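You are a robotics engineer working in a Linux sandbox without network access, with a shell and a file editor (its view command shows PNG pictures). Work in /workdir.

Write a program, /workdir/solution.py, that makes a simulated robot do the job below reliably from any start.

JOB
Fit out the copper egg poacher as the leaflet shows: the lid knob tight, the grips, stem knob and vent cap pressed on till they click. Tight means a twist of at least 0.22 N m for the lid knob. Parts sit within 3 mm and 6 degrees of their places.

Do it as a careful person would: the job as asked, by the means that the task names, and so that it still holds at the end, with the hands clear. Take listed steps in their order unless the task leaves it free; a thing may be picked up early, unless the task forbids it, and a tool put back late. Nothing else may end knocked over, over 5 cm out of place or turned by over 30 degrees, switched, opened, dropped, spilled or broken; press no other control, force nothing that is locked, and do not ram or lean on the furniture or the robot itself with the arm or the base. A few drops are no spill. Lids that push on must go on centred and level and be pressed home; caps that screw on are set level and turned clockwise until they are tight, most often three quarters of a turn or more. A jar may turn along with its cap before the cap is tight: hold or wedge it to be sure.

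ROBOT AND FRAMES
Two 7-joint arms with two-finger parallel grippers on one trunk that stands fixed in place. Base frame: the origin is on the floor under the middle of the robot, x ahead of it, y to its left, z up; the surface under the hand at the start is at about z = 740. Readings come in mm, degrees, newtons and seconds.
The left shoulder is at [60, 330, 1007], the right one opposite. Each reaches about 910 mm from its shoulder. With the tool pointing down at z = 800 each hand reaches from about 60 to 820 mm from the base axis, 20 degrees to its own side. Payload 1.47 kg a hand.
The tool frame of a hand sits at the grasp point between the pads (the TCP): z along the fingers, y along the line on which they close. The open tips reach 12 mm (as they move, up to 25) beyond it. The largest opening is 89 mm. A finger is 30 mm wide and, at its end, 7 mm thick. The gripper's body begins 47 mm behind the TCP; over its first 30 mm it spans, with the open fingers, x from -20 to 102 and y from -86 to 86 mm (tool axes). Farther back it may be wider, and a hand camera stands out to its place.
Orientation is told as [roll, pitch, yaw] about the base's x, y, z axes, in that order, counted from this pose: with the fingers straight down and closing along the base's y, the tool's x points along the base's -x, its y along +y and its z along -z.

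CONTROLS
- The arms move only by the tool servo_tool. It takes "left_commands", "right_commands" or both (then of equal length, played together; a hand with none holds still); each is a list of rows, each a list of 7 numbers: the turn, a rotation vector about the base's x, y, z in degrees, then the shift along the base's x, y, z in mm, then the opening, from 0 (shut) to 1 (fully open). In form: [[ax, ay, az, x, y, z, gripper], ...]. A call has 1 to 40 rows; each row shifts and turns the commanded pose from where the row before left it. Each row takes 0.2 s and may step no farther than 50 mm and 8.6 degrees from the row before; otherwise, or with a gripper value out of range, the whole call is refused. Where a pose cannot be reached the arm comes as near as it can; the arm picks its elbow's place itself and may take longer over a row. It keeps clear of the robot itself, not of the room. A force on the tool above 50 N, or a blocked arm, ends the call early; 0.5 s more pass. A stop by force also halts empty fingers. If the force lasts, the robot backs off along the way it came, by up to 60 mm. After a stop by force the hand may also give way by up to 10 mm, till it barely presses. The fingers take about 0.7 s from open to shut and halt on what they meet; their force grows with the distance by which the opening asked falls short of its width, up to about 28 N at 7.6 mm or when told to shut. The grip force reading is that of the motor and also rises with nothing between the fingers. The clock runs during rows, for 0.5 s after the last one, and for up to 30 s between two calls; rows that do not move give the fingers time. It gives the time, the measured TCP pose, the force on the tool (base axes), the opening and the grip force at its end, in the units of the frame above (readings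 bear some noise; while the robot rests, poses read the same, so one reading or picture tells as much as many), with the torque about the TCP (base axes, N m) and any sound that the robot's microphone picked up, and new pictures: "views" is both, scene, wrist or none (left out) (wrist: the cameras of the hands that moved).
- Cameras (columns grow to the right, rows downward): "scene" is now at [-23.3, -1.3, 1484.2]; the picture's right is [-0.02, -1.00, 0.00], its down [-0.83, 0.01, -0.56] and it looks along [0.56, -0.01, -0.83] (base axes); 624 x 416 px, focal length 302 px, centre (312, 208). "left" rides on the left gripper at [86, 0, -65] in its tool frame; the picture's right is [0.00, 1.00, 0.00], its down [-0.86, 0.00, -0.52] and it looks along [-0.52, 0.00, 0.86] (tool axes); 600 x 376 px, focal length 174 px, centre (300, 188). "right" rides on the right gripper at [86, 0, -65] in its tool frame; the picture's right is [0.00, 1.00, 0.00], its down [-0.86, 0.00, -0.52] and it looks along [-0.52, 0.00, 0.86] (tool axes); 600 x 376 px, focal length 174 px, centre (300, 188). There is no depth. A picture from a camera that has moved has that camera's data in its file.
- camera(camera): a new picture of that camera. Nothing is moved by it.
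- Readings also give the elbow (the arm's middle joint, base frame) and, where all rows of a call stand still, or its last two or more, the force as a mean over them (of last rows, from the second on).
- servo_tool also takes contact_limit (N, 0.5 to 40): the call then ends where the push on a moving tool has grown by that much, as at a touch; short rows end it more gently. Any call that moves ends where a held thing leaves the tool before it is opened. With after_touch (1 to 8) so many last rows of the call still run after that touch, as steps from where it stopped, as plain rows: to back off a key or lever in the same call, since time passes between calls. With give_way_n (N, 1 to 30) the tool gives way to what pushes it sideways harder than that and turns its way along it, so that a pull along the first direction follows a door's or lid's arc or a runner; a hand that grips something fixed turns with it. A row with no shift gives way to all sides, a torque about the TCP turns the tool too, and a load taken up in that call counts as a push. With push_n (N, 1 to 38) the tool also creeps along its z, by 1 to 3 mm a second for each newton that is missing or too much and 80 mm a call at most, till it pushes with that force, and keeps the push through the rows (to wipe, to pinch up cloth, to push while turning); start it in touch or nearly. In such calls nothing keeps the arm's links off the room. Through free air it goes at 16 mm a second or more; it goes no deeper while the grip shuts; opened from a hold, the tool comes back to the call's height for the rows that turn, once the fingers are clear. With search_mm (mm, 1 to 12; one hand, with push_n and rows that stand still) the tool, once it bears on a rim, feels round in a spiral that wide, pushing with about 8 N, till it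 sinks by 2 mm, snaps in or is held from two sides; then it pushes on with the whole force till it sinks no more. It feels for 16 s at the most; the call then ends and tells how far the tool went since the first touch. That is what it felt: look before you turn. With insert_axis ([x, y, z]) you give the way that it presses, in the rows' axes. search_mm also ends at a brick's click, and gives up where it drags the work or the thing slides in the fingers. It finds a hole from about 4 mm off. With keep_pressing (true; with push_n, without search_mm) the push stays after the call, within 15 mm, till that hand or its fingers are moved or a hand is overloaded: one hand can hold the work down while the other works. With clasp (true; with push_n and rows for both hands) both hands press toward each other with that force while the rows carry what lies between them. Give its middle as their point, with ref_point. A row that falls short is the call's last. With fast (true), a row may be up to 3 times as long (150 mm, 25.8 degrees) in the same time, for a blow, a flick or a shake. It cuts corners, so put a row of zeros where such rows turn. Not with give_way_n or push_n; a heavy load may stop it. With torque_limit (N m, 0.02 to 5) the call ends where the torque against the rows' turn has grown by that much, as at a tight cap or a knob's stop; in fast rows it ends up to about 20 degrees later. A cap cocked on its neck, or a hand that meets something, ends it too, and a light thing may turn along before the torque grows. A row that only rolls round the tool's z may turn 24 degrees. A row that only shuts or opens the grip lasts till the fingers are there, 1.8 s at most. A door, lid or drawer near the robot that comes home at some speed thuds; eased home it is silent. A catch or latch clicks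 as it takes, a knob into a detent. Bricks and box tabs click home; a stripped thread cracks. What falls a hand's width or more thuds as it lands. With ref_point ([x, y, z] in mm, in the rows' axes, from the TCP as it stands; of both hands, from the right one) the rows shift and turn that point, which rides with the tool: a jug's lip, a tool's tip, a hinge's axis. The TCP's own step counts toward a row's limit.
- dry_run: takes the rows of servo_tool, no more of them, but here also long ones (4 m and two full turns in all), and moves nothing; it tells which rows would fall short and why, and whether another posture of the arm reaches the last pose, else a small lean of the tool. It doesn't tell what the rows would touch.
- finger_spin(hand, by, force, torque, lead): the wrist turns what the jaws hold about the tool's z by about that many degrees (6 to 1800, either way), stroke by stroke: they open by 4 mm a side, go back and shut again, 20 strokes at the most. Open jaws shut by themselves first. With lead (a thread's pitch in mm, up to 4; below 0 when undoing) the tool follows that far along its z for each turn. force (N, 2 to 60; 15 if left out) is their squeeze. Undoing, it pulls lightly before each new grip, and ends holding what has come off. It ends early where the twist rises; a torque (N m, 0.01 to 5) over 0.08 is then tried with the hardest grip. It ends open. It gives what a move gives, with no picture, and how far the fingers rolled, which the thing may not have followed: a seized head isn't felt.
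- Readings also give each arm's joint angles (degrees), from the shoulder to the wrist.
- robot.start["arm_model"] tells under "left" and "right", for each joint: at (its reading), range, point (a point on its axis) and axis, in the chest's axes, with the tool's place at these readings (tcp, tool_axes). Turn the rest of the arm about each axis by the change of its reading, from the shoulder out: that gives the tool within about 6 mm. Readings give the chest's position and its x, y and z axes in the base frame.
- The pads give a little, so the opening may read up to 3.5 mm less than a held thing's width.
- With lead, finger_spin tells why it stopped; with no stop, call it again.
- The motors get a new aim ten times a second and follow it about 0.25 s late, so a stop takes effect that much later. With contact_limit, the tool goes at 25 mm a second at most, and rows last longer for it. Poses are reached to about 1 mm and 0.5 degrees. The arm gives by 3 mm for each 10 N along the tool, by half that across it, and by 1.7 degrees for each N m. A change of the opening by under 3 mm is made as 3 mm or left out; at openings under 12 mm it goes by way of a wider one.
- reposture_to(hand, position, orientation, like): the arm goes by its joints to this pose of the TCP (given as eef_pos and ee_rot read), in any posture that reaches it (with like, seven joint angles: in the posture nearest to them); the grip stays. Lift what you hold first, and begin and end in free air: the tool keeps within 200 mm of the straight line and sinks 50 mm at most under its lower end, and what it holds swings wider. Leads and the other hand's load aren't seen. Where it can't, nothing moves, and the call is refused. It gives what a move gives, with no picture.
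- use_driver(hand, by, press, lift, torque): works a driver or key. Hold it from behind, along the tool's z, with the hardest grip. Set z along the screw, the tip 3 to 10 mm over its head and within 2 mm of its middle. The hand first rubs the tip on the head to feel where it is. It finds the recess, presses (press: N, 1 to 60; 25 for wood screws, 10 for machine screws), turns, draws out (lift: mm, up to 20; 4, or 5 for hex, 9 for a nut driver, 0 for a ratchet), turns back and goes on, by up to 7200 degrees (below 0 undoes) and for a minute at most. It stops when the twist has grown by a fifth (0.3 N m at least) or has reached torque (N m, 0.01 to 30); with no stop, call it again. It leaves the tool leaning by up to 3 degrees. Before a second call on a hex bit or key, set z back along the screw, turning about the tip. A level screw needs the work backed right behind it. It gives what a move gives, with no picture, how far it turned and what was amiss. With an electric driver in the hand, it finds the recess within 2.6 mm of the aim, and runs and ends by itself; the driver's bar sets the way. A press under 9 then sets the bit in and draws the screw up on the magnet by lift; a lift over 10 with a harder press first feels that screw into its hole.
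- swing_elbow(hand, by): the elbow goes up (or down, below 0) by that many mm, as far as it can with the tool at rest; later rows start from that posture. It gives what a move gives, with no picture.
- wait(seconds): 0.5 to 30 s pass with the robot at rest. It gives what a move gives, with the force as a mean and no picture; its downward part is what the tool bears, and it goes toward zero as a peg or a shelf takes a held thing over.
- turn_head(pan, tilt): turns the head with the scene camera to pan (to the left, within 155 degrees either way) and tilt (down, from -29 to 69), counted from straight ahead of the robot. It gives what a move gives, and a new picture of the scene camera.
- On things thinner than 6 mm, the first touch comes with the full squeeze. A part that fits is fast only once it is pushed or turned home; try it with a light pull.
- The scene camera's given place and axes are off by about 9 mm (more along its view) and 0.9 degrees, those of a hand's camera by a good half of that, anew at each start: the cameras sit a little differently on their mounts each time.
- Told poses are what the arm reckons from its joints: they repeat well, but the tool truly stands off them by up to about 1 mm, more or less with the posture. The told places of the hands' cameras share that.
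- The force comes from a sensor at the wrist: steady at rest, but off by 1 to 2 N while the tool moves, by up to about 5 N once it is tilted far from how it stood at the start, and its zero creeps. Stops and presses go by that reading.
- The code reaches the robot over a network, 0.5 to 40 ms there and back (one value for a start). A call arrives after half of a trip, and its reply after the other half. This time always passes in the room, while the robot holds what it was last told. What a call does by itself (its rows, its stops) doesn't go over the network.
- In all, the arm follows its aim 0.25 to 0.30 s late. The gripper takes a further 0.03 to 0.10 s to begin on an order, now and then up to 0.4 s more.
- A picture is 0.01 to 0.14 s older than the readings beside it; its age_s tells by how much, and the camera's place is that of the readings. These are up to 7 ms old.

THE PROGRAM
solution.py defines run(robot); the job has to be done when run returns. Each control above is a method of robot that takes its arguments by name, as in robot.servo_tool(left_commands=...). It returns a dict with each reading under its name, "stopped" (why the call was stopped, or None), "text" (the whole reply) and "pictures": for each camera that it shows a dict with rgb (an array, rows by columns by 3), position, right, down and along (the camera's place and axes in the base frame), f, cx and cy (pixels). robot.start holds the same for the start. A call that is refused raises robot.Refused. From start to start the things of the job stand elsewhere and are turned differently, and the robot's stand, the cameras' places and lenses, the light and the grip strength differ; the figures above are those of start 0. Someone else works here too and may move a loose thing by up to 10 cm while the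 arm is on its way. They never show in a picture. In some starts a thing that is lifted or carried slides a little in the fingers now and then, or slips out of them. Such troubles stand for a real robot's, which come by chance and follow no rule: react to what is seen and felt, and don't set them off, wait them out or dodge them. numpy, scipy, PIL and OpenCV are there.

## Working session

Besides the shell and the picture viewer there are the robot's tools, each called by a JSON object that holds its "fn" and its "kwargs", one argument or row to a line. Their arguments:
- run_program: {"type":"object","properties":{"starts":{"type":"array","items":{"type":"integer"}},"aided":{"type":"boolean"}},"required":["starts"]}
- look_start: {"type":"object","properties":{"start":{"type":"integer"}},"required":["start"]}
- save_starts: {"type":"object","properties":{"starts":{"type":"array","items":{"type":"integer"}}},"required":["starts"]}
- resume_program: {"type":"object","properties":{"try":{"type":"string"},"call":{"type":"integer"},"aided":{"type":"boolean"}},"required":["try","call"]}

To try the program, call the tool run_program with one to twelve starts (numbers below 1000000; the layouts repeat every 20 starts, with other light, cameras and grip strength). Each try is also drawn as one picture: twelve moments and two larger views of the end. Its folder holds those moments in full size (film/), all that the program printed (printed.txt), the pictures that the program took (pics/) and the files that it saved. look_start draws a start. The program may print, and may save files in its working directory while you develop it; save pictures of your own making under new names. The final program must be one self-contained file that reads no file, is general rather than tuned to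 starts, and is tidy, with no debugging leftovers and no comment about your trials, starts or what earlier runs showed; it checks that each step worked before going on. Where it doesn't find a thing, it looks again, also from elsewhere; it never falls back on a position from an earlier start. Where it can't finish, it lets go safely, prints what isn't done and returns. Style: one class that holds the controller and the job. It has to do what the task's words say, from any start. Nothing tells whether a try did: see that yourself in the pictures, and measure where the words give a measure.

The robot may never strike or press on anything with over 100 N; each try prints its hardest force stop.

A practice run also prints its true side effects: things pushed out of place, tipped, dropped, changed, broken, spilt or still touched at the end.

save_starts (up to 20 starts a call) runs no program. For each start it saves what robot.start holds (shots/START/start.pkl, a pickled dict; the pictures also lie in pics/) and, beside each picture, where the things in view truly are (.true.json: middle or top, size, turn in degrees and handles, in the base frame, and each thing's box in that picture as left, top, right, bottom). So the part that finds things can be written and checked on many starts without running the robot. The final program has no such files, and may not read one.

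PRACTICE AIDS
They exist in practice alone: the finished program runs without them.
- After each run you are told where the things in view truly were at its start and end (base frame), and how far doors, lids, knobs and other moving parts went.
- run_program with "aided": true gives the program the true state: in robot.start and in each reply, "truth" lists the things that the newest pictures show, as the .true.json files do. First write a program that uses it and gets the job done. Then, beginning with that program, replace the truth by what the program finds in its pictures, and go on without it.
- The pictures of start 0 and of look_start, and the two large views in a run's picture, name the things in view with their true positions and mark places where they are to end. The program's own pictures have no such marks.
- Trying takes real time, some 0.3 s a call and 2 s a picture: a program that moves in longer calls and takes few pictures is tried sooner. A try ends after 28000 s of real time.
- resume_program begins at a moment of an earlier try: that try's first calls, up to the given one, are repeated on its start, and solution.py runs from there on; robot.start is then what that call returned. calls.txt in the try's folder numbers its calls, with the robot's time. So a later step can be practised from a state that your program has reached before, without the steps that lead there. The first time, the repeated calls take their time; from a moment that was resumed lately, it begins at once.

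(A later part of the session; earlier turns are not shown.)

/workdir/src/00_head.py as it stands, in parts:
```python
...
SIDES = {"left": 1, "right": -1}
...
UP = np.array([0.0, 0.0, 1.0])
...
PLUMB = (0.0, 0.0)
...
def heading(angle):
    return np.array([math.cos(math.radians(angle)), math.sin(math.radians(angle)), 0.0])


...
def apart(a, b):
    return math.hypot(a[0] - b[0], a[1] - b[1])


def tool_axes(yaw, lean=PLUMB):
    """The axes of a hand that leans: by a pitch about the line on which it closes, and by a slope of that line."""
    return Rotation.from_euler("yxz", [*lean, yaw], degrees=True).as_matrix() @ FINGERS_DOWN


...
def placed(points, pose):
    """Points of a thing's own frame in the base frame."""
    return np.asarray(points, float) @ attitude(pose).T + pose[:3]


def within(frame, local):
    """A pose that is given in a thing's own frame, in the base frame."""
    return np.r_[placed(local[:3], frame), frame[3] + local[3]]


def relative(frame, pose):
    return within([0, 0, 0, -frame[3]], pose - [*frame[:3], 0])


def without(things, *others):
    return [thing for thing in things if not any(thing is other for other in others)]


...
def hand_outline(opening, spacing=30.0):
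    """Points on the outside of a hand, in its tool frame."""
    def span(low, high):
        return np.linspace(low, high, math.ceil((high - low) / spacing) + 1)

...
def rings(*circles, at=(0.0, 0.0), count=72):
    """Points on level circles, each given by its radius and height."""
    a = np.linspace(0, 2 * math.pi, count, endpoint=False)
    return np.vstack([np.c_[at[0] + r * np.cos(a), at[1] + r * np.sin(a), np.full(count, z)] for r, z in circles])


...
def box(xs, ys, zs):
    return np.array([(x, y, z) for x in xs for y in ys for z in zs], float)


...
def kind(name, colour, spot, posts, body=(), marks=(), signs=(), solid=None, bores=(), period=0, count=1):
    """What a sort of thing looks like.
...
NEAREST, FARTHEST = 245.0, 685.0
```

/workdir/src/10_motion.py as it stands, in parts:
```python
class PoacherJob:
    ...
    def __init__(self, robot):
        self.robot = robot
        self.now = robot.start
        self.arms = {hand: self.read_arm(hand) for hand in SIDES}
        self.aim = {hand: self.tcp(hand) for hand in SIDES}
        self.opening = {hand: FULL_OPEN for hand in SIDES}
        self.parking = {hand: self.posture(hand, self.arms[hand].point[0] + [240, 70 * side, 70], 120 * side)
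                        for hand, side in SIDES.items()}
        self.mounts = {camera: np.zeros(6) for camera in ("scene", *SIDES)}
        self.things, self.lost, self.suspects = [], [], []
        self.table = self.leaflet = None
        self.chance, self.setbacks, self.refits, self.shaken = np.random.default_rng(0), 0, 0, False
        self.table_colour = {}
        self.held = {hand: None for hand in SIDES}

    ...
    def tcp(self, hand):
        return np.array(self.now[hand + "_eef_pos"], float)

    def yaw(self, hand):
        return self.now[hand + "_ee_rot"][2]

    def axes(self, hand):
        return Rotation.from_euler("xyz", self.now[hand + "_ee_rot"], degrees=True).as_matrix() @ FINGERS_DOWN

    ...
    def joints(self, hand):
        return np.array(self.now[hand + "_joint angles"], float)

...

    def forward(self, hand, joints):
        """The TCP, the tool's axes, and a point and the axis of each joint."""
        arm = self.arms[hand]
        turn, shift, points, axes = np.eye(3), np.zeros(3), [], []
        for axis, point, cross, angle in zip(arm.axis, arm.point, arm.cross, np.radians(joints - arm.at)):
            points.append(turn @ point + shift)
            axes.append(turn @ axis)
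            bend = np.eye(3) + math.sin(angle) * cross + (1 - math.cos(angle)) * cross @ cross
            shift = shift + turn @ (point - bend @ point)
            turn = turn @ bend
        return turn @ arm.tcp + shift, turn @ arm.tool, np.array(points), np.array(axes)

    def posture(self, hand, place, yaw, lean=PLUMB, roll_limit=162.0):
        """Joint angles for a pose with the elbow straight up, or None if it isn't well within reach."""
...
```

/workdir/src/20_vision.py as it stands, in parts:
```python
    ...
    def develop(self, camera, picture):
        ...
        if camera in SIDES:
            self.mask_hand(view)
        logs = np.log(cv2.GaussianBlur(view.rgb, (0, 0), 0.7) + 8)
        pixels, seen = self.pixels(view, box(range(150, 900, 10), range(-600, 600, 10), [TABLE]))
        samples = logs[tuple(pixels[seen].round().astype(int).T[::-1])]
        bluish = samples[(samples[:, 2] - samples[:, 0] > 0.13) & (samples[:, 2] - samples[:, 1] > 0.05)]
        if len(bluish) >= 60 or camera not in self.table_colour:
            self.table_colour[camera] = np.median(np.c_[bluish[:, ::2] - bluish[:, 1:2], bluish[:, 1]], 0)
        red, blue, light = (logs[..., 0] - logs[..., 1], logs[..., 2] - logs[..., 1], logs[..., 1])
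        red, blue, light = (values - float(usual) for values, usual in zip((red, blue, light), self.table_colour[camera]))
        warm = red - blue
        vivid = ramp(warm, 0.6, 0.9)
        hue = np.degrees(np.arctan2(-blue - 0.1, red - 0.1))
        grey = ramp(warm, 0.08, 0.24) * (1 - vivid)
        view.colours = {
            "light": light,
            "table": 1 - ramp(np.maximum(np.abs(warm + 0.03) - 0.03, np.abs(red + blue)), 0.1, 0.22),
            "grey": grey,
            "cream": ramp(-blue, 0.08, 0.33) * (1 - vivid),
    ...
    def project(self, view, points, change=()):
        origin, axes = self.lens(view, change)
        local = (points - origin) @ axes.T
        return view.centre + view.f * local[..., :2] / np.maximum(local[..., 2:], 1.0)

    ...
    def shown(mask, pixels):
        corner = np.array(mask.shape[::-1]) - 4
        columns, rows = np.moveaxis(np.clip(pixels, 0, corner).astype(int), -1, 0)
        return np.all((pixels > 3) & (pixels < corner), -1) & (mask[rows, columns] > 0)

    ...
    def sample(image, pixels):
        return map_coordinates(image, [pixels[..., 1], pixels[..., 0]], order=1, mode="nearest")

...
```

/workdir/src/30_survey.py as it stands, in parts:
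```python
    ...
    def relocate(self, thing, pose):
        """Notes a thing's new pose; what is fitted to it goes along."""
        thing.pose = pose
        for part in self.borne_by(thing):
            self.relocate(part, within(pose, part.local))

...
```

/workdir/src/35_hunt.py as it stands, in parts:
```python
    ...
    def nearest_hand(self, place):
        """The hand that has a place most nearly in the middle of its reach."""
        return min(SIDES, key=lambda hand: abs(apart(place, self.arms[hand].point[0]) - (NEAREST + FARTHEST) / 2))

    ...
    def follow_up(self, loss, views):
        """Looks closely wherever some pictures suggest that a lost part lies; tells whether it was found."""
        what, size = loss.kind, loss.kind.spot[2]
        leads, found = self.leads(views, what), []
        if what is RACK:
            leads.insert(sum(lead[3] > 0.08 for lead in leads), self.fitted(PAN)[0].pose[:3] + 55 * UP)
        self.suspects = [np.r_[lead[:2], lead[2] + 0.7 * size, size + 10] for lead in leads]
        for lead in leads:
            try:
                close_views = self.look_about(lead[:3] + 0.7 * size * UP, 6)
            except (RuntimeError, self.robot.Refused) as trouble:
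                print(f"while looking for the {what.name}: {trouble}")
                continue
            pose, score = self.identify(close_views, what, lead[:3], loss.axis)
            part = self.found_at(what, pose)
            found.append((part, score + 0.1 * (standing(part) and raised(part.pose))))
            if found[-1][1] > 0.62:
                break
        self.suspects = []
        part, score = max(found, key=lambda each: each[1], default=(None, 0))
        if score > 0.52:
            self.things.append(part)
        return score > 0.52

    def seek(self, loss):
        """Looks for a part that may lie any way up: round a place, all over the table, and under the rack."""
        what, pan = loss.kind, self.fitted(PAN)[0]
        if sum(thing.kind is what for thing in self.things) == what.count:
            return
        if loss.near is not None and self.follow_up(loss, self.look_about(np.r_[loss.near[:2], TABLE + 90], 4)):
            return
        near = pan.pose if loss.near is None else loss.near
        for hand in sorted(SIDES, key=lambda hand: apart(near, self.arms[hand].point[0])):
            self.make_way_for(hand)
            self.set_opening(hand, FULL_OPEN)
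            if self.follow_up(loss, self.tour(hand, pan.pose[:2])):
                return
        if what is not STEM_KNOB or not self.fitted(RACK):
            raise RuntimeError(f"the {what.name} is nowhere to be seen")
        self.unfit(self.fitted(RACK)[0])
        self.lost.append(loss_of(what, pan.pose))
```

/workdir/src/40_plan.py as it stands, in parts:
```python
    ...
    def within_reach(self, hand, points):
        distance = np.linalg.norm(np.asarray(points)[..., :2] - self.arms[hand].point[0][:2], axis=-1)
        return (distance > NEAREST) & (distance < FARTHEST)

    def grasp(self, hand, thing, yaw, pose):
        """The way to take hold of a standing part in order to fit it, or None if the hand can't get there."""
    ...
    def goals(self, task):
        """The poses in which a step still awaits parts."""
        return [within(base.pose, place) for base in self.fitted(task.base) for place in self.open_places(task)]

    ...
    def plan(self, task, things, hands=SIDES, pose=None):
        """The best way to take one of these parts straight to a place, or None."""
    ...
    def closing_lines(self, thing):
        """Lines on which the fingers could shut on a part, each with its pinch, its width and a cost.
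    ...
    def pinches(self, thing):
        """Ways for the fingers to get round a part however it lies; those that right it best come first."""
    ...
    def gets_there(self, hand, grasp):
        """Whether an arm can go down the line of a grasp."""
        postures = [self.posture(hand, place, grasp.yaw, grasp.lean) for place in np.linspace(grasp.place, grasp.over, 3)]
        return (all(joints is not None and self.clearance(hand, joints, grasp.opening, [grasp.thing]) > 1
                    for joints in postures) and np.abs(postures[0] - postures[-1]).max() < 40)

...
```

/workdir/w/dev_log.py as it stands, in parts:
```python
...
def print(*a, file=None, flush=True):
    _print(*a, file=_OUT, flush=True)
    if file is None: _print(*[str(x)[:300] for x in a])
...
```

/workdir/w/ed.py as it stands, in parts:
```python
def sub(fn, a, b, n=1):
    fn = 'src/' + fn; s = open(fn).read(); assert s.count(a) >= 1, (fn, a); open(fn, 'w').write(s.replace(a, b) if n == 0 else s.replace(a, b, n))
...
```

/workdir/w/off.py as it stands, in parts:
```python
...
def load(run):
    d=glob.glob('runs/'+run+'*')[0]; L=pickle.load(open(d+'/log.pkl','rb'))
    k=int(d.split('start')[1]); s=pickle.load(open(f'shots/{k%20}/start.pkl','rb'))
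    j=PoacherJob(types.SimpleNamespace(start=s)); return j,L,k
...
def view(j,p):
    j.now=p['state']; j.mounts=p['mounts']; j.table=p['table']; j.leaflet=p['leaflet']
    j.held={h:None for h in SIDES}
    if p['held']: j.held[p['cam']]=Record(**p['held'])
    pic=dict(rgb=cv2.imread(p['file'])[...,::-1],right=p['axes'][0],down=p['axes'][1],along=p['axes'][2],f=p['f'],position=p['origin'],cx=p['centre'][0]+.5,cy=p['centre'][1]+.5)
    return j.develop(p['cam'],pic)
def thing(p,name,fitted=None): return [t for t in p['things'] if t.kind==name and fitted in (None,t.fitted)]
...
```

```bash
cd /workdir; cat src/40_plan.py; cat w/dev_log.py; cat w/mk.sh w/p.sh
```

```text
    # ------------------------------------------------------------------ planning

    def within_reach(self, hand, points):
        distance = np.linalg.norm(np.asarray(points)[..., :2] - self.arms[hand].point[0][:2], axis=-1)
        return (distance > NEAREST) & (distance < FARTHEST)

    def grasp(self, hand, thing, yaw, pose):
        """The way to take hold of a standing part in order to fit it, or None if the hand can't get there."""
        held = STEP_OF[thing.kind.name].hold
        place = placed(held.point, pose) + fingertip(held.width) * UP
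        over = place + (thing.kind.posts[:, 2].max() - held.point[2] + 12) * UP
        joints = self.posture(hand, place, yaw)
        if joints is None or self.posture(hand, over, yaw) is None:
            return None
        for spare in (14, 7):
            gap = self.clearance(hand, joints, held.width + spare, [thing])
            if gap > (-2 if raised(pose) else 3):
                return Record(hand=hand, thing=thing, width=held.width, slack=3, yaw=yaw, lean=PLUMB, place=place,
                              over=over, opening=held.width + spare, roll=joints[6],
                              cost=abs(joints[6]) / 60 - min(gap, 20) - spare + apart(place, self.arms[hand].point[0]) / 50)
        return None

    def grasps(self, hand, thing, pose):
        turn = STEP_OF[thing.kind.name].hold.turn
        if apart(pose, self.arms[hand].point[0]) > 760:
            return []
        yaws = range(0, 360, 30) if turn is None else pose[3] + turn + np.array([0, 180])
        return list(filter(None, (self.grasp(hand, thing, yaw, pose) for yaw in yaws)))

    def open_places(self, task):
        """The places of a step that are still empty, in the frame of their base."""
        if task.kind is LID:
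            pan = self.fitted(PAN)[0].pose
            return [max(task.places, key=lambda place: heading(pan[3] + place[3]) @ [-1, -1, 0])]
        return [place for place in task.places if all(apart(place, part.local) > 20 for part in self.fitted(task.kind))]

    def goals(self, task):
        """The poses in which a step still awaits parts."""
        return [within(base.pose, place) for base in self.fitted(task.base) for place in self.open_places(task)]

    def settings(self, hand, task, place, turn):
        """The ways to fit a part that is held with this turn against the hand."""
        base = self.fitted(task.base)[0]
        goal, width = within(base.pose, place), task.hold.width
        seat = placed(task.hold.point, goal) + fingertip(width) * UP
        skip = [thing for thing in self.assembly() if task.kind is not VENT_CAP or thing.kind is not LID_KNOB]
        options = []
        for yaw in goal[3] - turn + np.arange(0, 360, task.kind.period or 30):
            joints = self.posture(hand, seat, yaw)
            if joints is not None and self.posture(hand, seat + (task.entry + 14) * UP, yaw) is not None:
                gap = self.clearance(hand, joints, width + 8, skip)
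                if gap > 3:
                    options.append(Record(place=place, yaw=yaw, roll=joints[6],
                                          cost=abs(joints[6]) / 60 - min(gap, 20)
                                          + apart(seat, self.arms[hand].point[0]) / 50))
        return options

    def plan(self, task, things, hands=SIDES, pose=None):
        """The best way to take one of these parts straight to a place, or None."""
        plans, known = [], {}
        for thing in things:
            for hand in sorted(set(hands) - {thing.shuns}):
                for grasp in self.grasps(hand, thing, thing.pose if pose is None else pose):
                    turn = ((thing.pose if pose is None else pose)[3] - grasp.yaw) * (task.kind.period > 0)
                    if (hand, turn) not in known:
                        known[hand, turn] = [option for place in self.open_places(task)
                                             for option in self.settings(hand, task, place, turn)]
                    plans += [Record(grasp=grasp, place=option.place, yaw=option.yaw,
                                     cost=grasp.cost + option.cost + abs(option.roll - grasp.roll) / 12)
                              for option in known[hand, turn]]
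        return min(plans, key=lambda plan: plan.cost, default=None)

    def closing_lines(self, thing):
        """Lines on which the fingers could shut on a part, each with its pinch, its width and a cost.

        A small part may also be gripped anyhow, merely to get it out into the open.
        """
        axes, pinches, lines = attitude(thing.pose), STEP_OF[thing.kind.name].pinches, []
        turns = np.arange(0, 360, 15 if tilt_of(thing.pose) > 20 else 30)
        around = Rotation.from_rotvec(np.radians(turns)[:, None] * axes[:, 2]).apply(heading(bearing(axes[:, 2]) + 90))
        for rank, each in enumerate(pinches):
            ways = around if each.across is None else [axes[:, each.across], -axes[:, each.across]]
            cost = 15 * rank + self.chance.uniform(0, 25 * self.setbacks)
            lines += [(way, each, each.width, cost) for way in ways if abs(way[2]) < 0.65]
        if thing.kind.spot[2] < 20 and 20 < tilt_of(thing.pose) < 160:
            lines += [(heading(turn), pinches[0], np.ptp(thing.kind.points @ (heading(turn) @ axes)), 150) for turn in turns]
        return lines

    def pinches(self, thing):
        """Ways for the fingers to get round a part however it lies; those that right it best come first."""
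        axes, found = attitude(thing.pose), []
        solid, pads = placed(thing.kind.points, thing.pose), box((0, -7, 7, -11.5, 11.5), [0], (9, 6, 4.5, 2.5, 1))
        for (way, each, width, cost), pitch in itertools.product(self.closing_lines(thing), (0, -8, 8, -16, 16, -30, 30, -45, 45)):
            yaw, lean = bearing(way) - 90, (pitch, math.degrees(math.asin(way[2])))
            tool = tool_axes(yaw, lean)
            release, left = righting(axes[:, 2] @ tool)
            depths = pads[:, 2] + each.span * abs(axes[:, 2] @ tool[:, 2])
            places = placed(each.point, thing.pose) - (pads * [1, 0, -1] + fingertip(width) * UP) @ tool.T
            down = -tool_axes(0, (release, 0))[2]
            drop = (hand_outline(width) @ down).max() + 1 - ((solid - places[:, None]) @ tool @ down).max(1)
            costs = (cost + max(left - 12, 0) + 5 * np.maximum(drop, 0) + 0.4 * abs(pitch) + 0.8 * abs(lean[1])
                     + 0.4 * np.abs(pads[:, 0]) - 3 * np.minimum(depths, 9) + 1000 * (depths < 4.4))
            for spare in (14, 7):
                shape = hand_outline(width + spare, 9)
                points = places[:, None] + (shape + (fingertip(width) - fingertip(width + spare)) * UP) @ tool.T
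                local = (points - thing.pose[:3]) @ axes
                own = np.maximum(gaps_to(thing.kind.posts, local).min(-1), -local[..., 2]).min(1)
                margins = 0.05 * (fingertip(width) - shape[:, 2])
                fit = (own > 0.4) & (costs < 800) & ((points[..., 2] - margins).min(1) > TABLE + 1.4)
                if not fit.any():
                    continue
                gaps = (self.room(points[fit], [thing]) - margins).min(1)
                total = np.where(gaps > 1.2, costs[fit] - 2 * np.minimum(gaps, 10) - 1.5 * spare, np.inf)
                if np.isfinite(total.min()):
                    place = places[fit][total.argmin()]
                    found.append(Record(thing=thing, width=width, slack=3 if left < 150 else 8, yaw=yaw, lean=lean,
                                        place=place, over=place - max(35, width / 2 + 22) * tool[:, 2],
                                        opening=width + spare, cost=total.min()))
        return sorted(found, key=lambda grasp: grasp.cost)

    def gets_there(self, hand, grasp):
        """Whether an arm can go down the line of a grasp."""
        postures = [self.posture(hand, place, grasp.yaw, grasp.lean) for place in np.linspace(grasp.place, grasp.over, 3)]
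        return (all(joints is not None and self.clearance(hand, joints, grasp.opening, [grasp.thing]) > 1
                    for joints in postures) and np.abs(postures[0] - postures[-1]).max() < 40)

    def free_spots(self, thing, near, wish, keep_out):
        """Places on the table with room for a part and for the fingers, the nearest and roomiest first."""
        radius = thing.kind.spot[3]
        spots = box(range(200, 760, 15), range(-520, 521, 15), [TABLE])
        spots = spots[self.on_table(spots, radius + wish - 20)]
        gaps = self.room(spots, [thing]) - radius
        if keep_out is not None:
            gaps = np.minimum(gaps, gaps_to(keep_out, spots).min(1) - radius)
        cost = np.linalg.norm(spots[:, :2] - near[:2], axis=1) - 6 * np.minimum(gaps, wish)
        return spots[gaps > 6][np.argsort(cost[gaps > 6])]

    def landing(self, hand, load, start, keep_out=None, onward=False):
        """A way to set down a part, as upright as can be, on a free spot; with onward, it can be fitted from there."""
        thing, task = load.thing, STEP_OF[load.thing.kind.name]
        pitch, left = righting(load.axes[:, 2])
        lean = (round(pitch), 0)
        lowest = np.vstack([load.offset + thing.kind.points @ load.axes.T, hand_outline(load.width)]) @ tool_axes(0, lean)[2]
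        middle = load.offset + thing.kind.spot[0] * load.axes[:, 2]
        spots = self.free_spots(thing, thing.pose, 45 if left < 1 else 90, keep_out)
        handy = self.within_reach(hand, spots)
        if onward:
            goals = self.goals(task)
            handy &= np.any([self.within_reach(each, spots) & self.within_reach(each, goals).any() for each in SIDES], 0)
        tried = []
        for spot in spots[handy]:
            if len(tried) == 12:
                break
            if any(apart(spot, other) < 40 for other in tried):
                continue
            tried.append(spot)
            for yaw in load.grasp.yaw + np.array([0, 45, -45, 90, -90, 135, -135, 180]):
                tool = tool_axes(yaw, lean)
                place = spot - tool @ middle * [1, 1, 0] - lowest.min() * UP
                there = Record(hand=hand, thing=thing, yaw=yaw, lean=lean, place=place, over=place + 40 * UP,
                               opening=load.width + 14, pose=tilted_pose(place + tool @ load.offset, tool @ load.axes))
                if left < 1:
                    there.pose = np.r_[spot, there.pose[3]]
                if (self.gets_there(hand, there) and (not onward or self.plan(task, [thing], pose=there.pose))
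                        and self.sweep(hand, load, start, np.r_[place + 15 * UP, yaw, lean]) is not None):
                    return there
        return None

    def plan_shift(self, things, hands=SIDES, keep_out=None, onward=True):
        """A way to shift one of these parts to a better spot: a grasp and a landing, or None."""
        tries = 0
        for grasp in sorted((grasp for thing in things for grasp in self.pinches(thing)), key=lambda grasp: grasp.cost):
            for hand in sorted(set(hands) - {grasp.thing.shuns}, key=lambda hand: hand != self.nearest_hand(grasp.place)):
                if tries < 16 and apart(grasp.place, self.arms[hand].point[0]) < 850 and self.gets_there(hand, grasp):
                    grasp.hand, tries = hand, tries + 1
                    start = np.r_[grasp.place, grasp.yaw, grasp.lean]
                    landing = self.landing(hand, held_as(grasp, grasp.place), start, keep_out, onward)
                    if landing is not None:
                        return grasp, landing
        return None

    def plan_drag(self, thing, goal):
        """A way to put shut fingertips on a part, as near to its middle as can be, or None."""
        top = np.r_[middle_of(thing)[:2], placed(thing.kind.points, thing.pose)[:, 2].max() + fingertip(0)]
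        way = bearing(goal - top)
        for inset, turn, hand in itertools.product((0, 6, 12, 16), (0, 180), SIDES):
            place = top + inset * heading(way)
            touch = Record(hand=hand, thing=thing, place=place, over=place + 70 * UP, yaw=way + turn, lean=PLUMB, opening=0)
            if self.gets_there(hand, touch):
                return touch
        return None

    def handy(self, pan):
        """Whether both hands reach the middle of a pan that stands there, and one or the other all of it."""
        places = placed([(LUG, 0, 0), (-LUG, 0, 0), (VENT, 0, 0), (-VENT, 0, 0), *HOLES], pan)
        return (all(self.within_reach(hand, pan) for hand in SIDES)
                and np.any([self.within_reach(hand, places) for hand in SIDES], 0).all())

    def plan_slide(self, away_from=None):
        """The easiest way to slide the pan by a lug to a handy place, with the parts that are in its way."""
        pan, options = self.fitted(PAN)[0], []
        loose = without(self.loose(), away_from)
        for change in np.c_[box(range(-260, 161, 20), range(-200, 201, 20), [0]).repeat(5, 0),
                            np.tile([0, 45, -45, 90, -90], 22 * 21)]:
            goal = pan.pose + change
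            if not (all(self.handy(goal + [dx, 0, 0, 0]) for dx in (-15, 15)) and self.on_table(goal, 140)):
                continue
            poses = pan.pose + np.linspace(0, 1, 9)[:, None] * change
            swept = np.vstack([np.c_[placed(PAN.posts[:, :3], pose), PAN.posts[:, 3]] for pose in poses])
            if away_from is not None:
                distances = [apart(pose, middle_of(away_from)) for pose in poses]
                ends = gaps_to(swept[-len(PAN.posts):], middle_of(away_from) * [1, 1, 0])
                if min(distances) < distances[0] or ends.min() < away_from.kind.spot[3] + 40:
                    continue
            if (self.room(swept[:, :3] * [1, 1, 0] + (TABLE + 50) * UP, self.things) - swept[:, 3]).min() < 0:
                continue
            in_way = [thing for thing in loose if gaps_to(swept, thing.pose[:3]).min() < thing.kind.spot[3] + 6]
            options.append(Record(poses=poses, swept=swept, in_way=in_way,
                                  cost=math.hypot(*change[:2]) + abs(change[3]) / 2 + 120 * len(in_way)))
        for option in sorted(options, key=lambda option: option.cost)[:40]:
            for hand in SIDES:
                for lug in STEP_OF[GRIP.name].places:
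                    gripped = all(apart(lug, place) > 1 for place in self.open_places(STEP_OF[GRIP.name]))
                    width, tips = (56.2, LUG_TOP + 2) if gripped else (47.0, LUG_TOP - 10)
                    for turn in (0, 180):
                        local = np.array([lug[0] * 1.03, 0, tips + fingertip(width), turn])
                        path = [within(pose, local) for pose in option.poses]
                        postures = [self.posture(hand, pose[:3], pose[3]) for pose in path]
                        if (all(joints is not None for joints in postures)
                                and np.ptp([joints[6] for joints in postures]) < 160
                                and all(self.clearance(hand, joints, width + 14, self.assembly() + option.in_way) > 4
                                        for joints in postures)):
                            return Record(hand=hand, width=width, local=local, **vars(option))
        return None



import pickle, traceback, time as _time
np.set_printoptions(suppress=True, precision=2, linewidth=200)
_LOG = []
def _strip(x):
    return Record(kind=x.kind.name, pose=x.pose.copy(), fitted=x.base is not None)
def _wrap(name, after):
    f = getattr(PoacherJob, name)
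    def g(self, *a, **k):
        r = f(self, *a, **k); after(self, r, *a, **k); return r
    setattr(PoacherJob, name, g)
def _snap(j, v, cam):
    h = j.held.get(cam)
    _LOG.append(dict(cam=cam, f=v.f, axes=v.axes, origin=v.origin, centre=v.centre, mounts=dict(j.mounts), things=[_strip(t) for t in j.things], leaflet=j.leaflet, table=j.table,
        held=None if h is None else dict(kind=h.thing.kind.name, offset=h.offset, outline=h.outline, width=h.width), truth=j.last_truth,
        state={k: x for k, x in j.now.items() if k not in ('pictures', 'arm_model', 'truth')}))
_OUT = open('say.txt', 'w')
def _say(j, *a): print('%5.0f #%d' % (j.now['t'], len(_LOG)), *a, flush=True, file=_OUT)
_print = print
def print(*a, file=None, flush=True):
    _print(*a, file=_OUT, flush=True)
    if file is None: _print(*[str(x)[:300] for x in a])
def _st(j, h): return '%s y%.1f F%s T%.2f w%.1f' % (j.tcp(h), j.yaw(h), np.array(j.now[h + '_wrist_force']), j.twist(h), j.width(h))
_wrap('snap', _snap)
_wrap('survey', lambda j, r: _say(j, 'survey', ' '.join('%s(%.0f,%.0f,%.0f)' % (t.kind.name.split()[0], *t.pose[[0, 1, 3]]) for t in j.things), 'leaflet', j.leaflet))
_wrap('take', lambda j, r, g: _say(j, 'took', g.thing.kind.name, g.hand, g.thing.pose, 'yaw %.0f lean %.0f %.0f' % (g.yaw, *g.lean), 'off', j.held[g.hand].offset, 'w', j.held[g.hand].width))
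_wrap('set_down', lambda j, r, l, **k: _say(j, 'set down', l.pose, 'yaw %.0f pitch %.0f' % (l.yaw, l.lean[0])))
def _tr(j, what, pose):
    c = [t for t in j.last_truth or [] if t['name'] == _TN.get(what.name, what.name)]
    t = min(c, key=lambda t: apart(t['centre'], pose), default=None)
    return '' if t is None else 'true err %s tilt %.0f' % (np.round(placed([0, 0, t['size'][2] / 2], pose) - t['centre'], 1), t['tilt'])
_wrap('identify', lambda j, r, v, what, lead, *a: _say(j, '  identify', what.name, lead.round(), r[0].round(), 'tilt %.0f sc %.2f' % (tilt_of(r[0]), r[1]), _tr(j, what, r[0])))
_wrap('leads', lambda j, r, v, what: _say(j, '  leads', what.name, *[l.round(2) for l in r]))
_wrap('make_room', lambda j, r, t: _say(j, '  made room for', t.kind.name))
_wrap('slide_pan', lambda j, r, *a: _say(j, '  slide', r))
_co = PoacherJob.close_on
def _co2(j, g):
    r = _co(j, g)
    if not r: _say(j, '  MISS', g.place, 'yaw %.0f lean %.0f %.0f' % (g.yaw, *g.lean), 'width', g.width, 'last', j.last_shut)
    return r
PoacherJob.close_on = _co2
_ft = PoacherJob.feel_to
def _ft2(j, h, place):
    r = _ft(j, h, place); j.last_shut = ('short by', j.tcp(h) - place); return r
PoacherJob.feel_to = _ft2
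_so = PoacherJob.set_opening
def _so2(j, h, o):
    _so(j, h, o)
    if o == 0: j.last_shut = (*j.last_shut, 'w', j.width(h))
PoacherJob.set_opening = _so2
_wrap('lower_in', lambda j, r, h, task, plan: _say(j, '  in', j.tcp(h) - r, 'F', np.array(j.now[h + '_wrist_force']), 'j3 %.0f' % j.joints(h)[2]))
_sv = PoacherJob.servo
def _sv2(j, h, *a, **k):
    if 'search_mm' not in k: return _sv(j, h, *a, **k)
    p = j.tcp(h); r = _sv(j, h, *a, **k); _say(j, '    SEARCH', j.tcp(h) - p, np.array(j.now[h + '_wrist_force']), r, [l[:150] for l in j.now['text'].splitlines() if 'felt' in l or 'sank' in l or 'search' in l]); return r
PoacherJob.servo = _sv2
_wrap('press_home', lambda j, r, h: _say(j, '  pressed', _st(j, h)))
_wrap('screw_home', lambda j, r, h, *a: _say(j, '  screwed', _st(j, h)))
_TN = {'pan': 'copper pan', 'rack': 'cup rack', 'lid': 'copper lid', 'collar': 'brass knob collar'}
def _true(j, thing, near=None):
    c = [t for t in j.last_truth or [] if t['name'] == _TN.get(thing.kind.name, thing.kind.name)]
    t = min(c, key=lambda t: apart(t['centre'], thing.pose if near is None else near), default=None)
    return None if t is None else np.r_[t['centre'][:2], t['foot_top_z'][0], thing.pose[3] + wrap(t['yaw'] - thing.pose[3], thing.kind.period or 1e-6)]
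def _rel(j, p, base):
    a, b = _true(j, base), _true(j, p)
    return '' if a is None or b is None else np.round(relative(a, b) - p.place, 1)
_in = PoacherJob.judge
def _in2(j, v, p):
    base = p.base; true = _rel(j, p, base); pose, r = _in(j, v, p)
    e = relative(within(base.pose, p.place), pose); e[3] = wrap(e[3], p.kind.period or 1e-6)
    _say(j, '  OFF ' + r if r else '  sits', p.kind.name, np.round(e, 1), "%.2f" % (max(f[1] for f in j.fits[-15:]) if p.kind is RACK else j.last_fit[1]), 'true', true); return pose, r
PoacherJob.judge = _in2
_wrap('tighten', lambda j, r, h, *a: _say(j, '    tighten', r, a, _st(j, h)))
_fit = PoacherJob.fit; PoacherJob.fits = []
def _fit2(self, *a, **k):
    self.last_fit = _fit(self, *a, **k); self.fits = self.fits[-15:] + [(*self.last_fit, a[1])]; return self.last_fit
PoacherJob.fit = _fit2
_sp = PoacherJob.sight_poacher
def _sp2(j, views):
    p = j.anchor().pose.copy()
    try: return _sp(j, views)
    finally: _say(j, '  poacher', j.last_fit[0], 'd', j.last_fit[0] - p, '%.2f' % j.last_fit[1])
PoacherJob.sight_poacher = _sp2
_note = PoacherJob.note
def _note2(j, h, reply, aim=None):
    heard = [l for l in reply['text'].splitlines() if l.startswith('heard') and 'snap' not in l]
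    if heard or reply['stopped'] and not any(w in reply['stopped'] for w in ('as much as was asked', 'by as much', 'torque', 'twist')):
        _say(j, '    !', reply['stopped'], heard, reply[h + '_eef_pos'])
    return _note(j, h, reply, aim)
PoacherJob.note = _note2
def _snap2(self, camera):
    o = self.robot.camera(camera=camera); self.last_truth = o.get('truth')
    v = self.develop(camera, o['pictures'][camera]); _snap(self, v, camera)
    return v
PoacherJob.snap = _snap2
import io, base64, zlib
_STATES, _CALLS, _RESUME = {}, [0], None
_FIXED = {('k', i): k for i, k in enumerate(KINDS)}; _FIXED['p', 0] = PLUMB
class _P(pickle.Pickler):
    def persistent_id(self, o):
        return next((key for key, k in _FIXED.items() if k is o), None) if isinstance(o, Record) or o is PLUMB else None
class _U(pickle.Unpickler):
    def persistent_load(self, key): return _FIXED[tuple(key)]
def _keep(j):
    for t in j.things: t.sightings = []
    b = io.BytesIO(); _P(b).dump({k: v for k, v in vars(j).items() if k not in ('robot', 'now', 'last_fit', 'last_truth', 'fits')})
    _STATES[_CALLS[0]] = base64.b64encode(zlib.compress(b.getvalue())).decode()
_ad = PoacherJob.advance
def _ad2(j):
    _say(j, '==', j.undone()[0].kind.name, 'call', _CALLS[0], *['lost ' + l.kind.name for l in j.lost]); _keep(j); _ad(j)
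PoacherJob.advance = _ad2
class _Counting:
    def __init__(self, robot): self._r, self.start, self.Refused = robot, robot.start, robot.Refused
    def __getattr__(self, name):
        def call(**k):
            _CALLS[0] += 1
            return getattr(self._r, name)(**k)
        return call
def _run(robot):
    robot = _Counting(robot)
    if _RESUME is None: return PoacherJob(robot).work()
    j = PoacherJob.__new__(PoacherJob); vars(j).update(_U(io.BytesIO(zlib.decompress(base64.b64decode(_RESUME[1])))).load())
    j.robot, j.now, _CALLS[0] = robot, robot.start, _RESUME[0]; vars(j).setdefault('shaken', False)
    j.work()
def run(robot):
    t0 = _time.process_time()
    try: _run(robot)
    except Exception: print(traceback.format_exc(limit=-3)[-700:])
    print('cpu %.0f' % (_time.process_time() - t0))
    pickle.dump(_LOG, open('log.pkl', 'wb')); pickle.dump(_STATES, open('states.pkl', 'wb'))
_wrap('drag', lambda j, r, t, g: _say(j, '  drag', r, t.kind.name))
_wrap('release', lambda j, r, h: None)
_wrap('true_up', lambda j, r, h, p, k: _say(j, '  TRUED UP', p.kind.name))
_fin = PoacherJob.finish
def _fin2(j):
    T = [t for p in _LOG[-2:] for t in p['truth'] or []]
    g = lambda n: next((t for t in T[::-1] if t['name'] == n), None)
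    if g('copper lid') and g('vent cap') and g('copper pan'):
        l, c, p = g('copper lid'), g('vent cap'), g('copper pan')
        print('END lid-pan %s yaw %.0f cap z %.0f r %.0f' % (np.subtract(l['centre'], p['centre']), wrap(l['yaw'] - p['yaw'], 180), c['centre'][2], apart(c['centre'], l['centre'])))
    _fin(j)
PoacherJob.finish = _fin2
_si = PoacherJob.slip_in
def _si2(j, h, home):
    c = _CALLS[0]
    try: _si(j, h, home)
    finally:
        if _CALLS[0] - c > 1: _say(j, '    PECKS', (_CALLS[0] - c + 1) // 2, j.held[h] and j.held[h].thing.kind.name, j.tcp(h) - home)
PoacherJob.slip_in = _si2
#!/bin/bash
cd /workdir; cat src/[0-9]*.py w/dev_log.py "$@" > solution.py; python3 -m py_compile solution.py && echo built
#!/bin/bash
d=$(ls -d runs/*_start* | tail -1); [ -n "$1" ] && d=$(ls -d runs/$1* | tail -1)
sed -E 's/; the commanded pose[^[]*//; s/\[\]$//; s/ +/ /g' $d/say.txt | cut -c1-${2:-170}
```

```bash
cd /workdir; cp -r src src_bak_052; awk 'length>120 {print FILENAME": "FNR": "length": "$0}' src/*.py; cat src/[0-9]*.py > /tmp/f.py; python3 -m pyflakes /tmp/f.py 2>&1 | head; python3 - <<'E'
import re,ast
s=open('/tmp/f.py').read()
t=ast.parse(s)
names=[n.name for n in ast.walk(t) if isinstance(n,ast.FunctionDef)]
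for n in names:
    c=len(re.findall(r'\b'+n+r'\b',s))
    if c<2: print('unused',n)
for n in t.body:
    if isinstance(n,ast.Assign):
        for x in ast.walk(n.targets[0]):
            if isinstance(x,ast.Name) and len(re.findall(r'\b'+x.id+r'\b',s))<2: print('unused const',x.id)
# unused args
for n in ast.walk(t):
    if isinstance(n,ast.FunctionDef):
        used={x.id for b in n.body for x in ast.walk(b) if isinstance(x,ast.Name)}
        for a in n.args.args:
            if a.arg not in used and a.arg!='self': print('unused arg',n.name,a.arg)
        st={x.id for b in n.body for x in ast.walk(b) if isinstance(x,ast.Name) and isinstance(x.ctx,ast.Store)}
        ld={x.id for b in n.body for x in ast.walk(b) if isinstance(x,ast.Name) and isinstance(x.ctx,ast.Load)}
        if st-ld-{'_'}: print('unused local',n.name,st-ld)
E
cat w/ed.py
```

```text
src/00_head.py: 133: 121:     return np.vstack([fingers, box(span(-20, 102), span(-46, 46), [-47]), box((-42, 30, 106), (-50, 0, 50), (-80, -130)),
src/20_vision.py: 22: 122:         red, blue, light = (values - float(usual) for values, usual in zip((red, blue, light), self.table_colour[camera]))
src/30_survey.py: 217: 122:                 gone = min(doubtful, key=lambda thing: apart(thing.pose, new.pose) + 200 * len(without([thing], *missed)))
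src/35_hunt.py: 56: 121:             local = turned @ shape.points[::3 if len(shape.points) > 24 else 1].T.astype(np.float32) + middles[..., None]
src/35_hunt.py: 125: 121:             hole, face = (self.project(view, placed(rings((radius, 0), at=bore, count=12), pose)) for radius in (1, 5.5))
src/35_hunt.py: 127: 128:                 contrast = np.median(self.sample(view.colours["light"], face)) - self.sample(view.colours["light"], hole).mean()
src/40_plan.py: 20: 124:                               cost=abs(joints[6]) / 60 - min(gap, 20) - spare + apart(place, self.arms[hand].point[0]) / 50)
src/40_plan.py: 86: 125:             lines += [(heading(turn), pinches[0], np.ptp(thing.kind.points @ (heading(turn) @ axes)), 150) for turn in turns]
src/40_plan.py: 93: 131:         for (way, each, width, cost), pitch in itertools.product(self.closing_lines(thing), (0, -8, 8, -16, 16, -30, 30, -45, 45)):
src/40_plan.py: 123: 122:         postures = [self.posture(hand, place, grasp.yaw, grasp.lean) for place in np.linspace(grasp.place, grasp.over, 3)]
src/40_plan.py: 143: 125:         lowest = np.vstack([load.offset + thing.kind.points @ load.axes.T, hand_outline(load.width)]) @ tool_axes(0, lean)[2]
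src/40_plan.py: 149: 121:             handy &= np.any([self.within_reach(each, spots) & self.within_reach(each, goals).any() for each in SIDES], 0)
src/40_plan.py: 173: 122:             for hand in sorted(set(hands) - {grasp.thing.shuns}, key=lambda hand: hand != self.nearest_hand(grasp.place)):
src/40_plan.py: 188: 124:             touch = Record(hand=hand, thing=thing, place=place, over=place + 70 * UP, yaw=way + turn, lean=PLUMB, opening=0)
src/50_work.py: 182: 122:         self.relocate(pan, within(np.r_[self.tcp(hand)[:2], start[2], self.yaw(hand)], relative(plan.local, np.zeros(4))))
python3.13: No module named pyflakes
unused run
unused __init__
def sub(fn, a, b, n=1):
    fn = 'src/' + fn; s = open(fn).read(); assert s.count(a) >= 1, (fn, a); open(fn, 'w').write(s.replace(a, b) if n == 0 else s.replace(a, b, n))
def cut(fn, a, b, new):
    fn = 'src/' + fn; s = open(fn).read(); i = s.index(a); k = s.index(b, i + 1) if b else len(s); open(fn, 'w').write(s[:i] + new + s[k:])
H, M, V, S, P, W = '00_head.py', '10_motion.py', '20_vision.py', '30_survey.py', '40_plan.py', '50_work.py'
```

```bash
cd /workdir; cat > /tmp/e.py <<'E'
exec(open('w/ed.py').read())
U='35_hunt.py'
sub(H,'''    return np.vstack([fingers, box(span(-20, 102), span(-46, 46), [-47]), box((-42, 30, 106), (-50, 0, 50), (-80, -130)),
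                      rings((50, -190), (50, -260), count=8)])''',
'''    palm, body = box(span(-20, 102), span(-46, 46), [-47]), box((-42, 30, 106), (-50, 0, 50), (-80, -130))
    return np.vstack([fingers, palm, body, rings((50, -190), (50, -260), count=8)])''')
sub(V,'''        red, blue, light = (logs[..., 0] - logs[..., 1], logs[..., 2] - logs[..., 1], logs[..., 1])
        red, blue, light = (values - float(usual) for values, usual in zip((red, blue, light), self.table_colour[camera]))
''','''        channels = logs[..., 0] - logs[..., 1], logs[..., 2] - logs[..., 1], logs[..., 1]
        red, blue, light = (values - float(usual) for values, usual in zip(channels, self.table_colour[camera]))
''')
sub(S,'''                gone = min(doubtful, key=lambda thing: apart(thing.pose, new.pose) + 200 * len(without([thing], *missed)))
''','''                gone = min(doubtful, key=lambda old: apart(old.pose, new.pose) + 200 * len(without([old], *missed)))
''')
sub(U,'''            local = turned @ shape.points[::3 if len(shape.points) > 24 else 1].T.astype(np.float32) + middles[..., None]
''','''            points = shape.points[::3 if len(shape.points) > 24 else 1].astype(np.float32)
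            local = turned @ points.T + middles[..., None]
''')
sub(U,'''            hole, face = (self.project(view, placed(rings((radius, 0), at=bore, count=12), pose)) for radius in (1, 5.5))
            if facing > 0.3 and self.shown(view.open, face).all():
                contrast = np.median(self.sample(view.colours["light"], face)) - self.sample(view.colours["light"], hole).mean()
''','''            hole, face = (self.project(view, placed(rings((size, 0), at=bore, count=12), pose)) for size in (1, 5.5))
            if facing > 0.3 and self.shown(view.open, face).all():
                light = view.colours["light"]
                contrast = np.median(self.sample(light, face)) - self.sample(light, hole).mean()
''')
sub(M,'''    def forward(self, hand, joints):''','''    def reach(self, hand, place):
        """How far out from its shoulder a place is for an arm."""
        return apart(place, self.arms[hand].point[0])

    def forward(self, hand, joints):''')
sub(P,'''                return Record(hand=hand, thing=thing, width=held.width, slack=3, yaw=yaw, lean=PLUMB, place=place,
                              over=over, opening=held.width + spare, roll=joints[6],
                              cost=abs(joints[6]) / 60 - min(gap, 20) - spare + apart(place, self.arms[hand].point[0]) / 50)
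''','''                return Record(hand=hand, thing=thing, width=held.width, slack=3, yaw=yaw, lean=PLUMB, place=place,
                              over=over, opening=held.width + spare, roll=joints[6],
                              cost=abs(joints[6]) / 60 - min(gap, 20) - spare + self.reach(hand, place) / 50)
''')
sub(P,'if apart(pose, self.arms[hand].point[0]) > 760:','if self.reach(hand, pose) > 760:')
sub(P,'''                                          cost=abs(joints[6]) / 60 - min(gap, 20)
                                          + apart(seat, self.arms[hand].point[0]) / 50))''',
'''                                          cost=abs(joints[6]) / 60 - min(gap, 20) + self.reach(hand, seat) / 50))''')
sub(P,'''            lines += [(heading(turn), pinches[0], np.ptp(thing.kind.points @ (heading(turn) @ axes)), 150) for turn in turns]
''','''            lines += [(way, pinches[0], np.ptp(thing.kind.points @ (way @ axes)), 150) for way in map(heading, turns)]
''')
sub(P,'''        for (way, each, width, cost), pitch in itertools.product(self.closing_lines(thing), (0, -8, 8, -16, 16, -30, 30, -45, 45)):
''','''        pitches = 0, -8, 8, -16, 16, -30, 30, -45, 45
        for (way, each, width, cost), pitch in itertools.product(self.closing_lines(thing), pitches):
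''')
sub(P,'''        postures = [self.posture(hand, place, grasp.yaw, grasp.lean) for place in np.linspace(grasp.place, grasp.over, 3)]
''','''        line = np.linspace(grasp.place, grasp.over, 3)
        postures = [self.posture(hand, place, grasp.yaw, grasp.lean) for place in line]
''')
sub(P,'''        lowest = np.vstack([load.offset + thing.kind.points @ load.axes.T, hand_outline(load.width)]) @ tool_axes(0, lean)[2]
''','''        shape = np.vstack([load.offset + thing.kind.points @ load.axes.T, hand_outline(load.width)])
        lowest = (shape @ tool_axes(0, lean)[2]).min()
''')
sub(P,'- lowest.min() * UP','- lowest * UP')
sub(P,'''            goals = self.goals(task)
            handy &= np.any([self.within_reach(each, spots) & self.within_reach(each, goals).any() for each in SIDES], 0)
''','''            handy &= np.any([self.within_reach(each, spots) & self.within_reach(each, self.goals(task)).any()
                             for each in SIDES], 0)
''')
sub(P,'''            for hand in sorted(set(hands) - {grasp.thing.shuns}, key=lambda hand: hand != self.nearest_hand(grasp.place)):
                if tries < 16 and apart(grasp.place, self.arms[hand].point[0]) < 850 and self.gets_there(hand, grasp):
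''','''            nearest = self.nearest_hand(grasp.place)
            for hand in sorted(set(hands) - {grasp.thing.shuns}, key=lambda hand: hand != nearest):
                if tries < 16 and self.reach(hand, grasp.place) < 850 and self.gets_there(hand, grasp):
''')
sub(P,'''            touch = Record(hand=hand, thing=thing, place=place, over=place + 70 * UP, yaw=way + turn, lean=PLUMB, opening=0)
''','''            touch = Record(hand=hand, thing=thing, place=place, over=place + 70 * UP, yaw=way + turn, lean=PLUMB,
                           opening=0)
''')
sub(W,'''        self.relocate(pan, within(np.r_[self.tcp(hand)[:2], start[2], self.yaw(hand)], relative(plan.local, np.zeros(4))))
''','''        end = np.r_[self.tcp(hand)[:2], start[2], self.yaw(hand)]
        self.relocate(pan, within(end, relative(plan.local, np.zeros(4))))
''')
sub(U,'abs(apart(place, self.arms[hand].point[0]) - (NEAREST + FARTHEST) / 2)','abs(self.reach(hand, place) - (NEAREST + FARTHEST) / 2)')
sub(U,'key=lambda hand: apart(near, self.arms[hand].point[0])','key=lambda hand: self.reach(hand, near)')
sub(W,'''            except (RuntimeError, self.robot.Refused) as trouble:
                print(f"while clearing''','''            except self.troubles as trouble:
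                print(f"while clearing''')
sub(W,'''            except (RuntimeError, self.robot.Refused) as trouble:
                print(f"setback''','''            except self.troubles as trouble:
                print(f"setback''')
sub(U,'except (RuntimeError, self.robot.Refused) as trouble:','except self.troubles as trouble:')
sub(M,'''        self.now = robot.start
''','''        self.troubles = RuntimeError, ValueError, LookupError, cv2.error, robot.Refused
        self.now = robot.start
''')
E
python3 /tmp/e.py; awk 'length>120 {print FILENAME": "FNR": "length": "$0}' src/*.py; for f in src/*.py; do echo "$f: $(head -c 60 $f | head -2 | tr '\n' '|')  ... $(tail -c 30 $f | tr '\n' '|')"; done
sed -i "s/if k not in ('robot', 'now'/if k not in ('troubles', 'robot', 'now'/; s/vars(j).setdefault('shaken', False)/j.troubles = (RuntimeError, robot.Refused)/" w/dev_log.py; w/mk.sh
```

```text
src/00_head.py: """Fits out the copper egg poacher as its leaflet shows.||  ... ST, FARTHEST = 245.0, 685.0|||
src/10_motion.py: class PoacherJob:|    """The controller of the robot and the  ... and == "right" else "right")||
src/20_vision.py:     # ------------------------------------------------------  ... ft, what.period > 0), align)||
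src/30_survey.py:     # ------------------------------------------------------  ... p(hand))|        return views|
src/35_hunt.py: |    # -----------------------------------------------------  ... pend(loss_of(what, pan.pose))|
src/40_plan.py:     # ------------------------------------------------------  ... option))|        return None||
src/50_work.py:     # ------------------------------------------------------  ... |    PoacherJob(robot).work()|
built
```

```bash
cd /workdir; cat src/[0-9]*.py > /tmp/f.py; grep -n -B2 -A1 '# -----' /tmp/f.py | cut -c1-90 | head -80
```

```text
342-        self.held = {hand: None for hand in SIDES}
343-
344:    # ------------------------------------------------------------------ readings
345-
--
370-        return np.array(self.now[hand + "_joint angles"], float)
371-
372:    # ---------------------------------------------------------------- kinematics
373-
--
416-        return None
417-
418:    # ----------------------------------------------------------------- clearance
419-
--
467-        return min(self.room(points, skip).min(), to_arms.min(), between.min(), forear
468-
469:    # -------------------------------------------------------------------- motion
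470-
--
641-        self.park("left" if hand == "right" else "right")
642-
643:    # ------------------------------------------------------------------ pictures
644-
--
727-        return map_coordinates(image, [pixels[..., 1], pixels[..., 0]], order=1, mode=
728-
729:    # --------------------------------------------------------------- model fitting
730-
--
849-        return self.fit(views, what.body + what.marks, pose, windows, (1, 1, lift, wha
850-
851:    # ----------------------------------------------------------------- detection
852-
--
977-        return np.median(np.abs(left))
978-
979:    # ---------------------------------------------------------------- the layout
980-
--
1147-        return views
1148-
1149:    # -------------------------------------------------------------- fallen parts
1150-
--
1365-        self.unfit(self.fitted(RACK)[0])
1366-        self.lost.append(loss_of(what, pan.pose))
1367:    # ------------------------------------------------------------------ planning
1368-
--
1604-        return None
1605-
1606:    # ---------------------------------------------------------- taking and leaving
1607-
--
1741-        raise RuntimeError(f"no hand can get hold of the {thing.kind.name}")
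1742-
1743:    # --------------------------------------------------------------- the poacher
1744-
--
1794-        return True
1795-
1796:    # ------------------------------------------------------------------- fitting
1797-
--
1958-            self.inspect(hand, views, base if task.fixing else part)
1959-
1960:    # ------------------------------------------------------------------- the job
1961-
```

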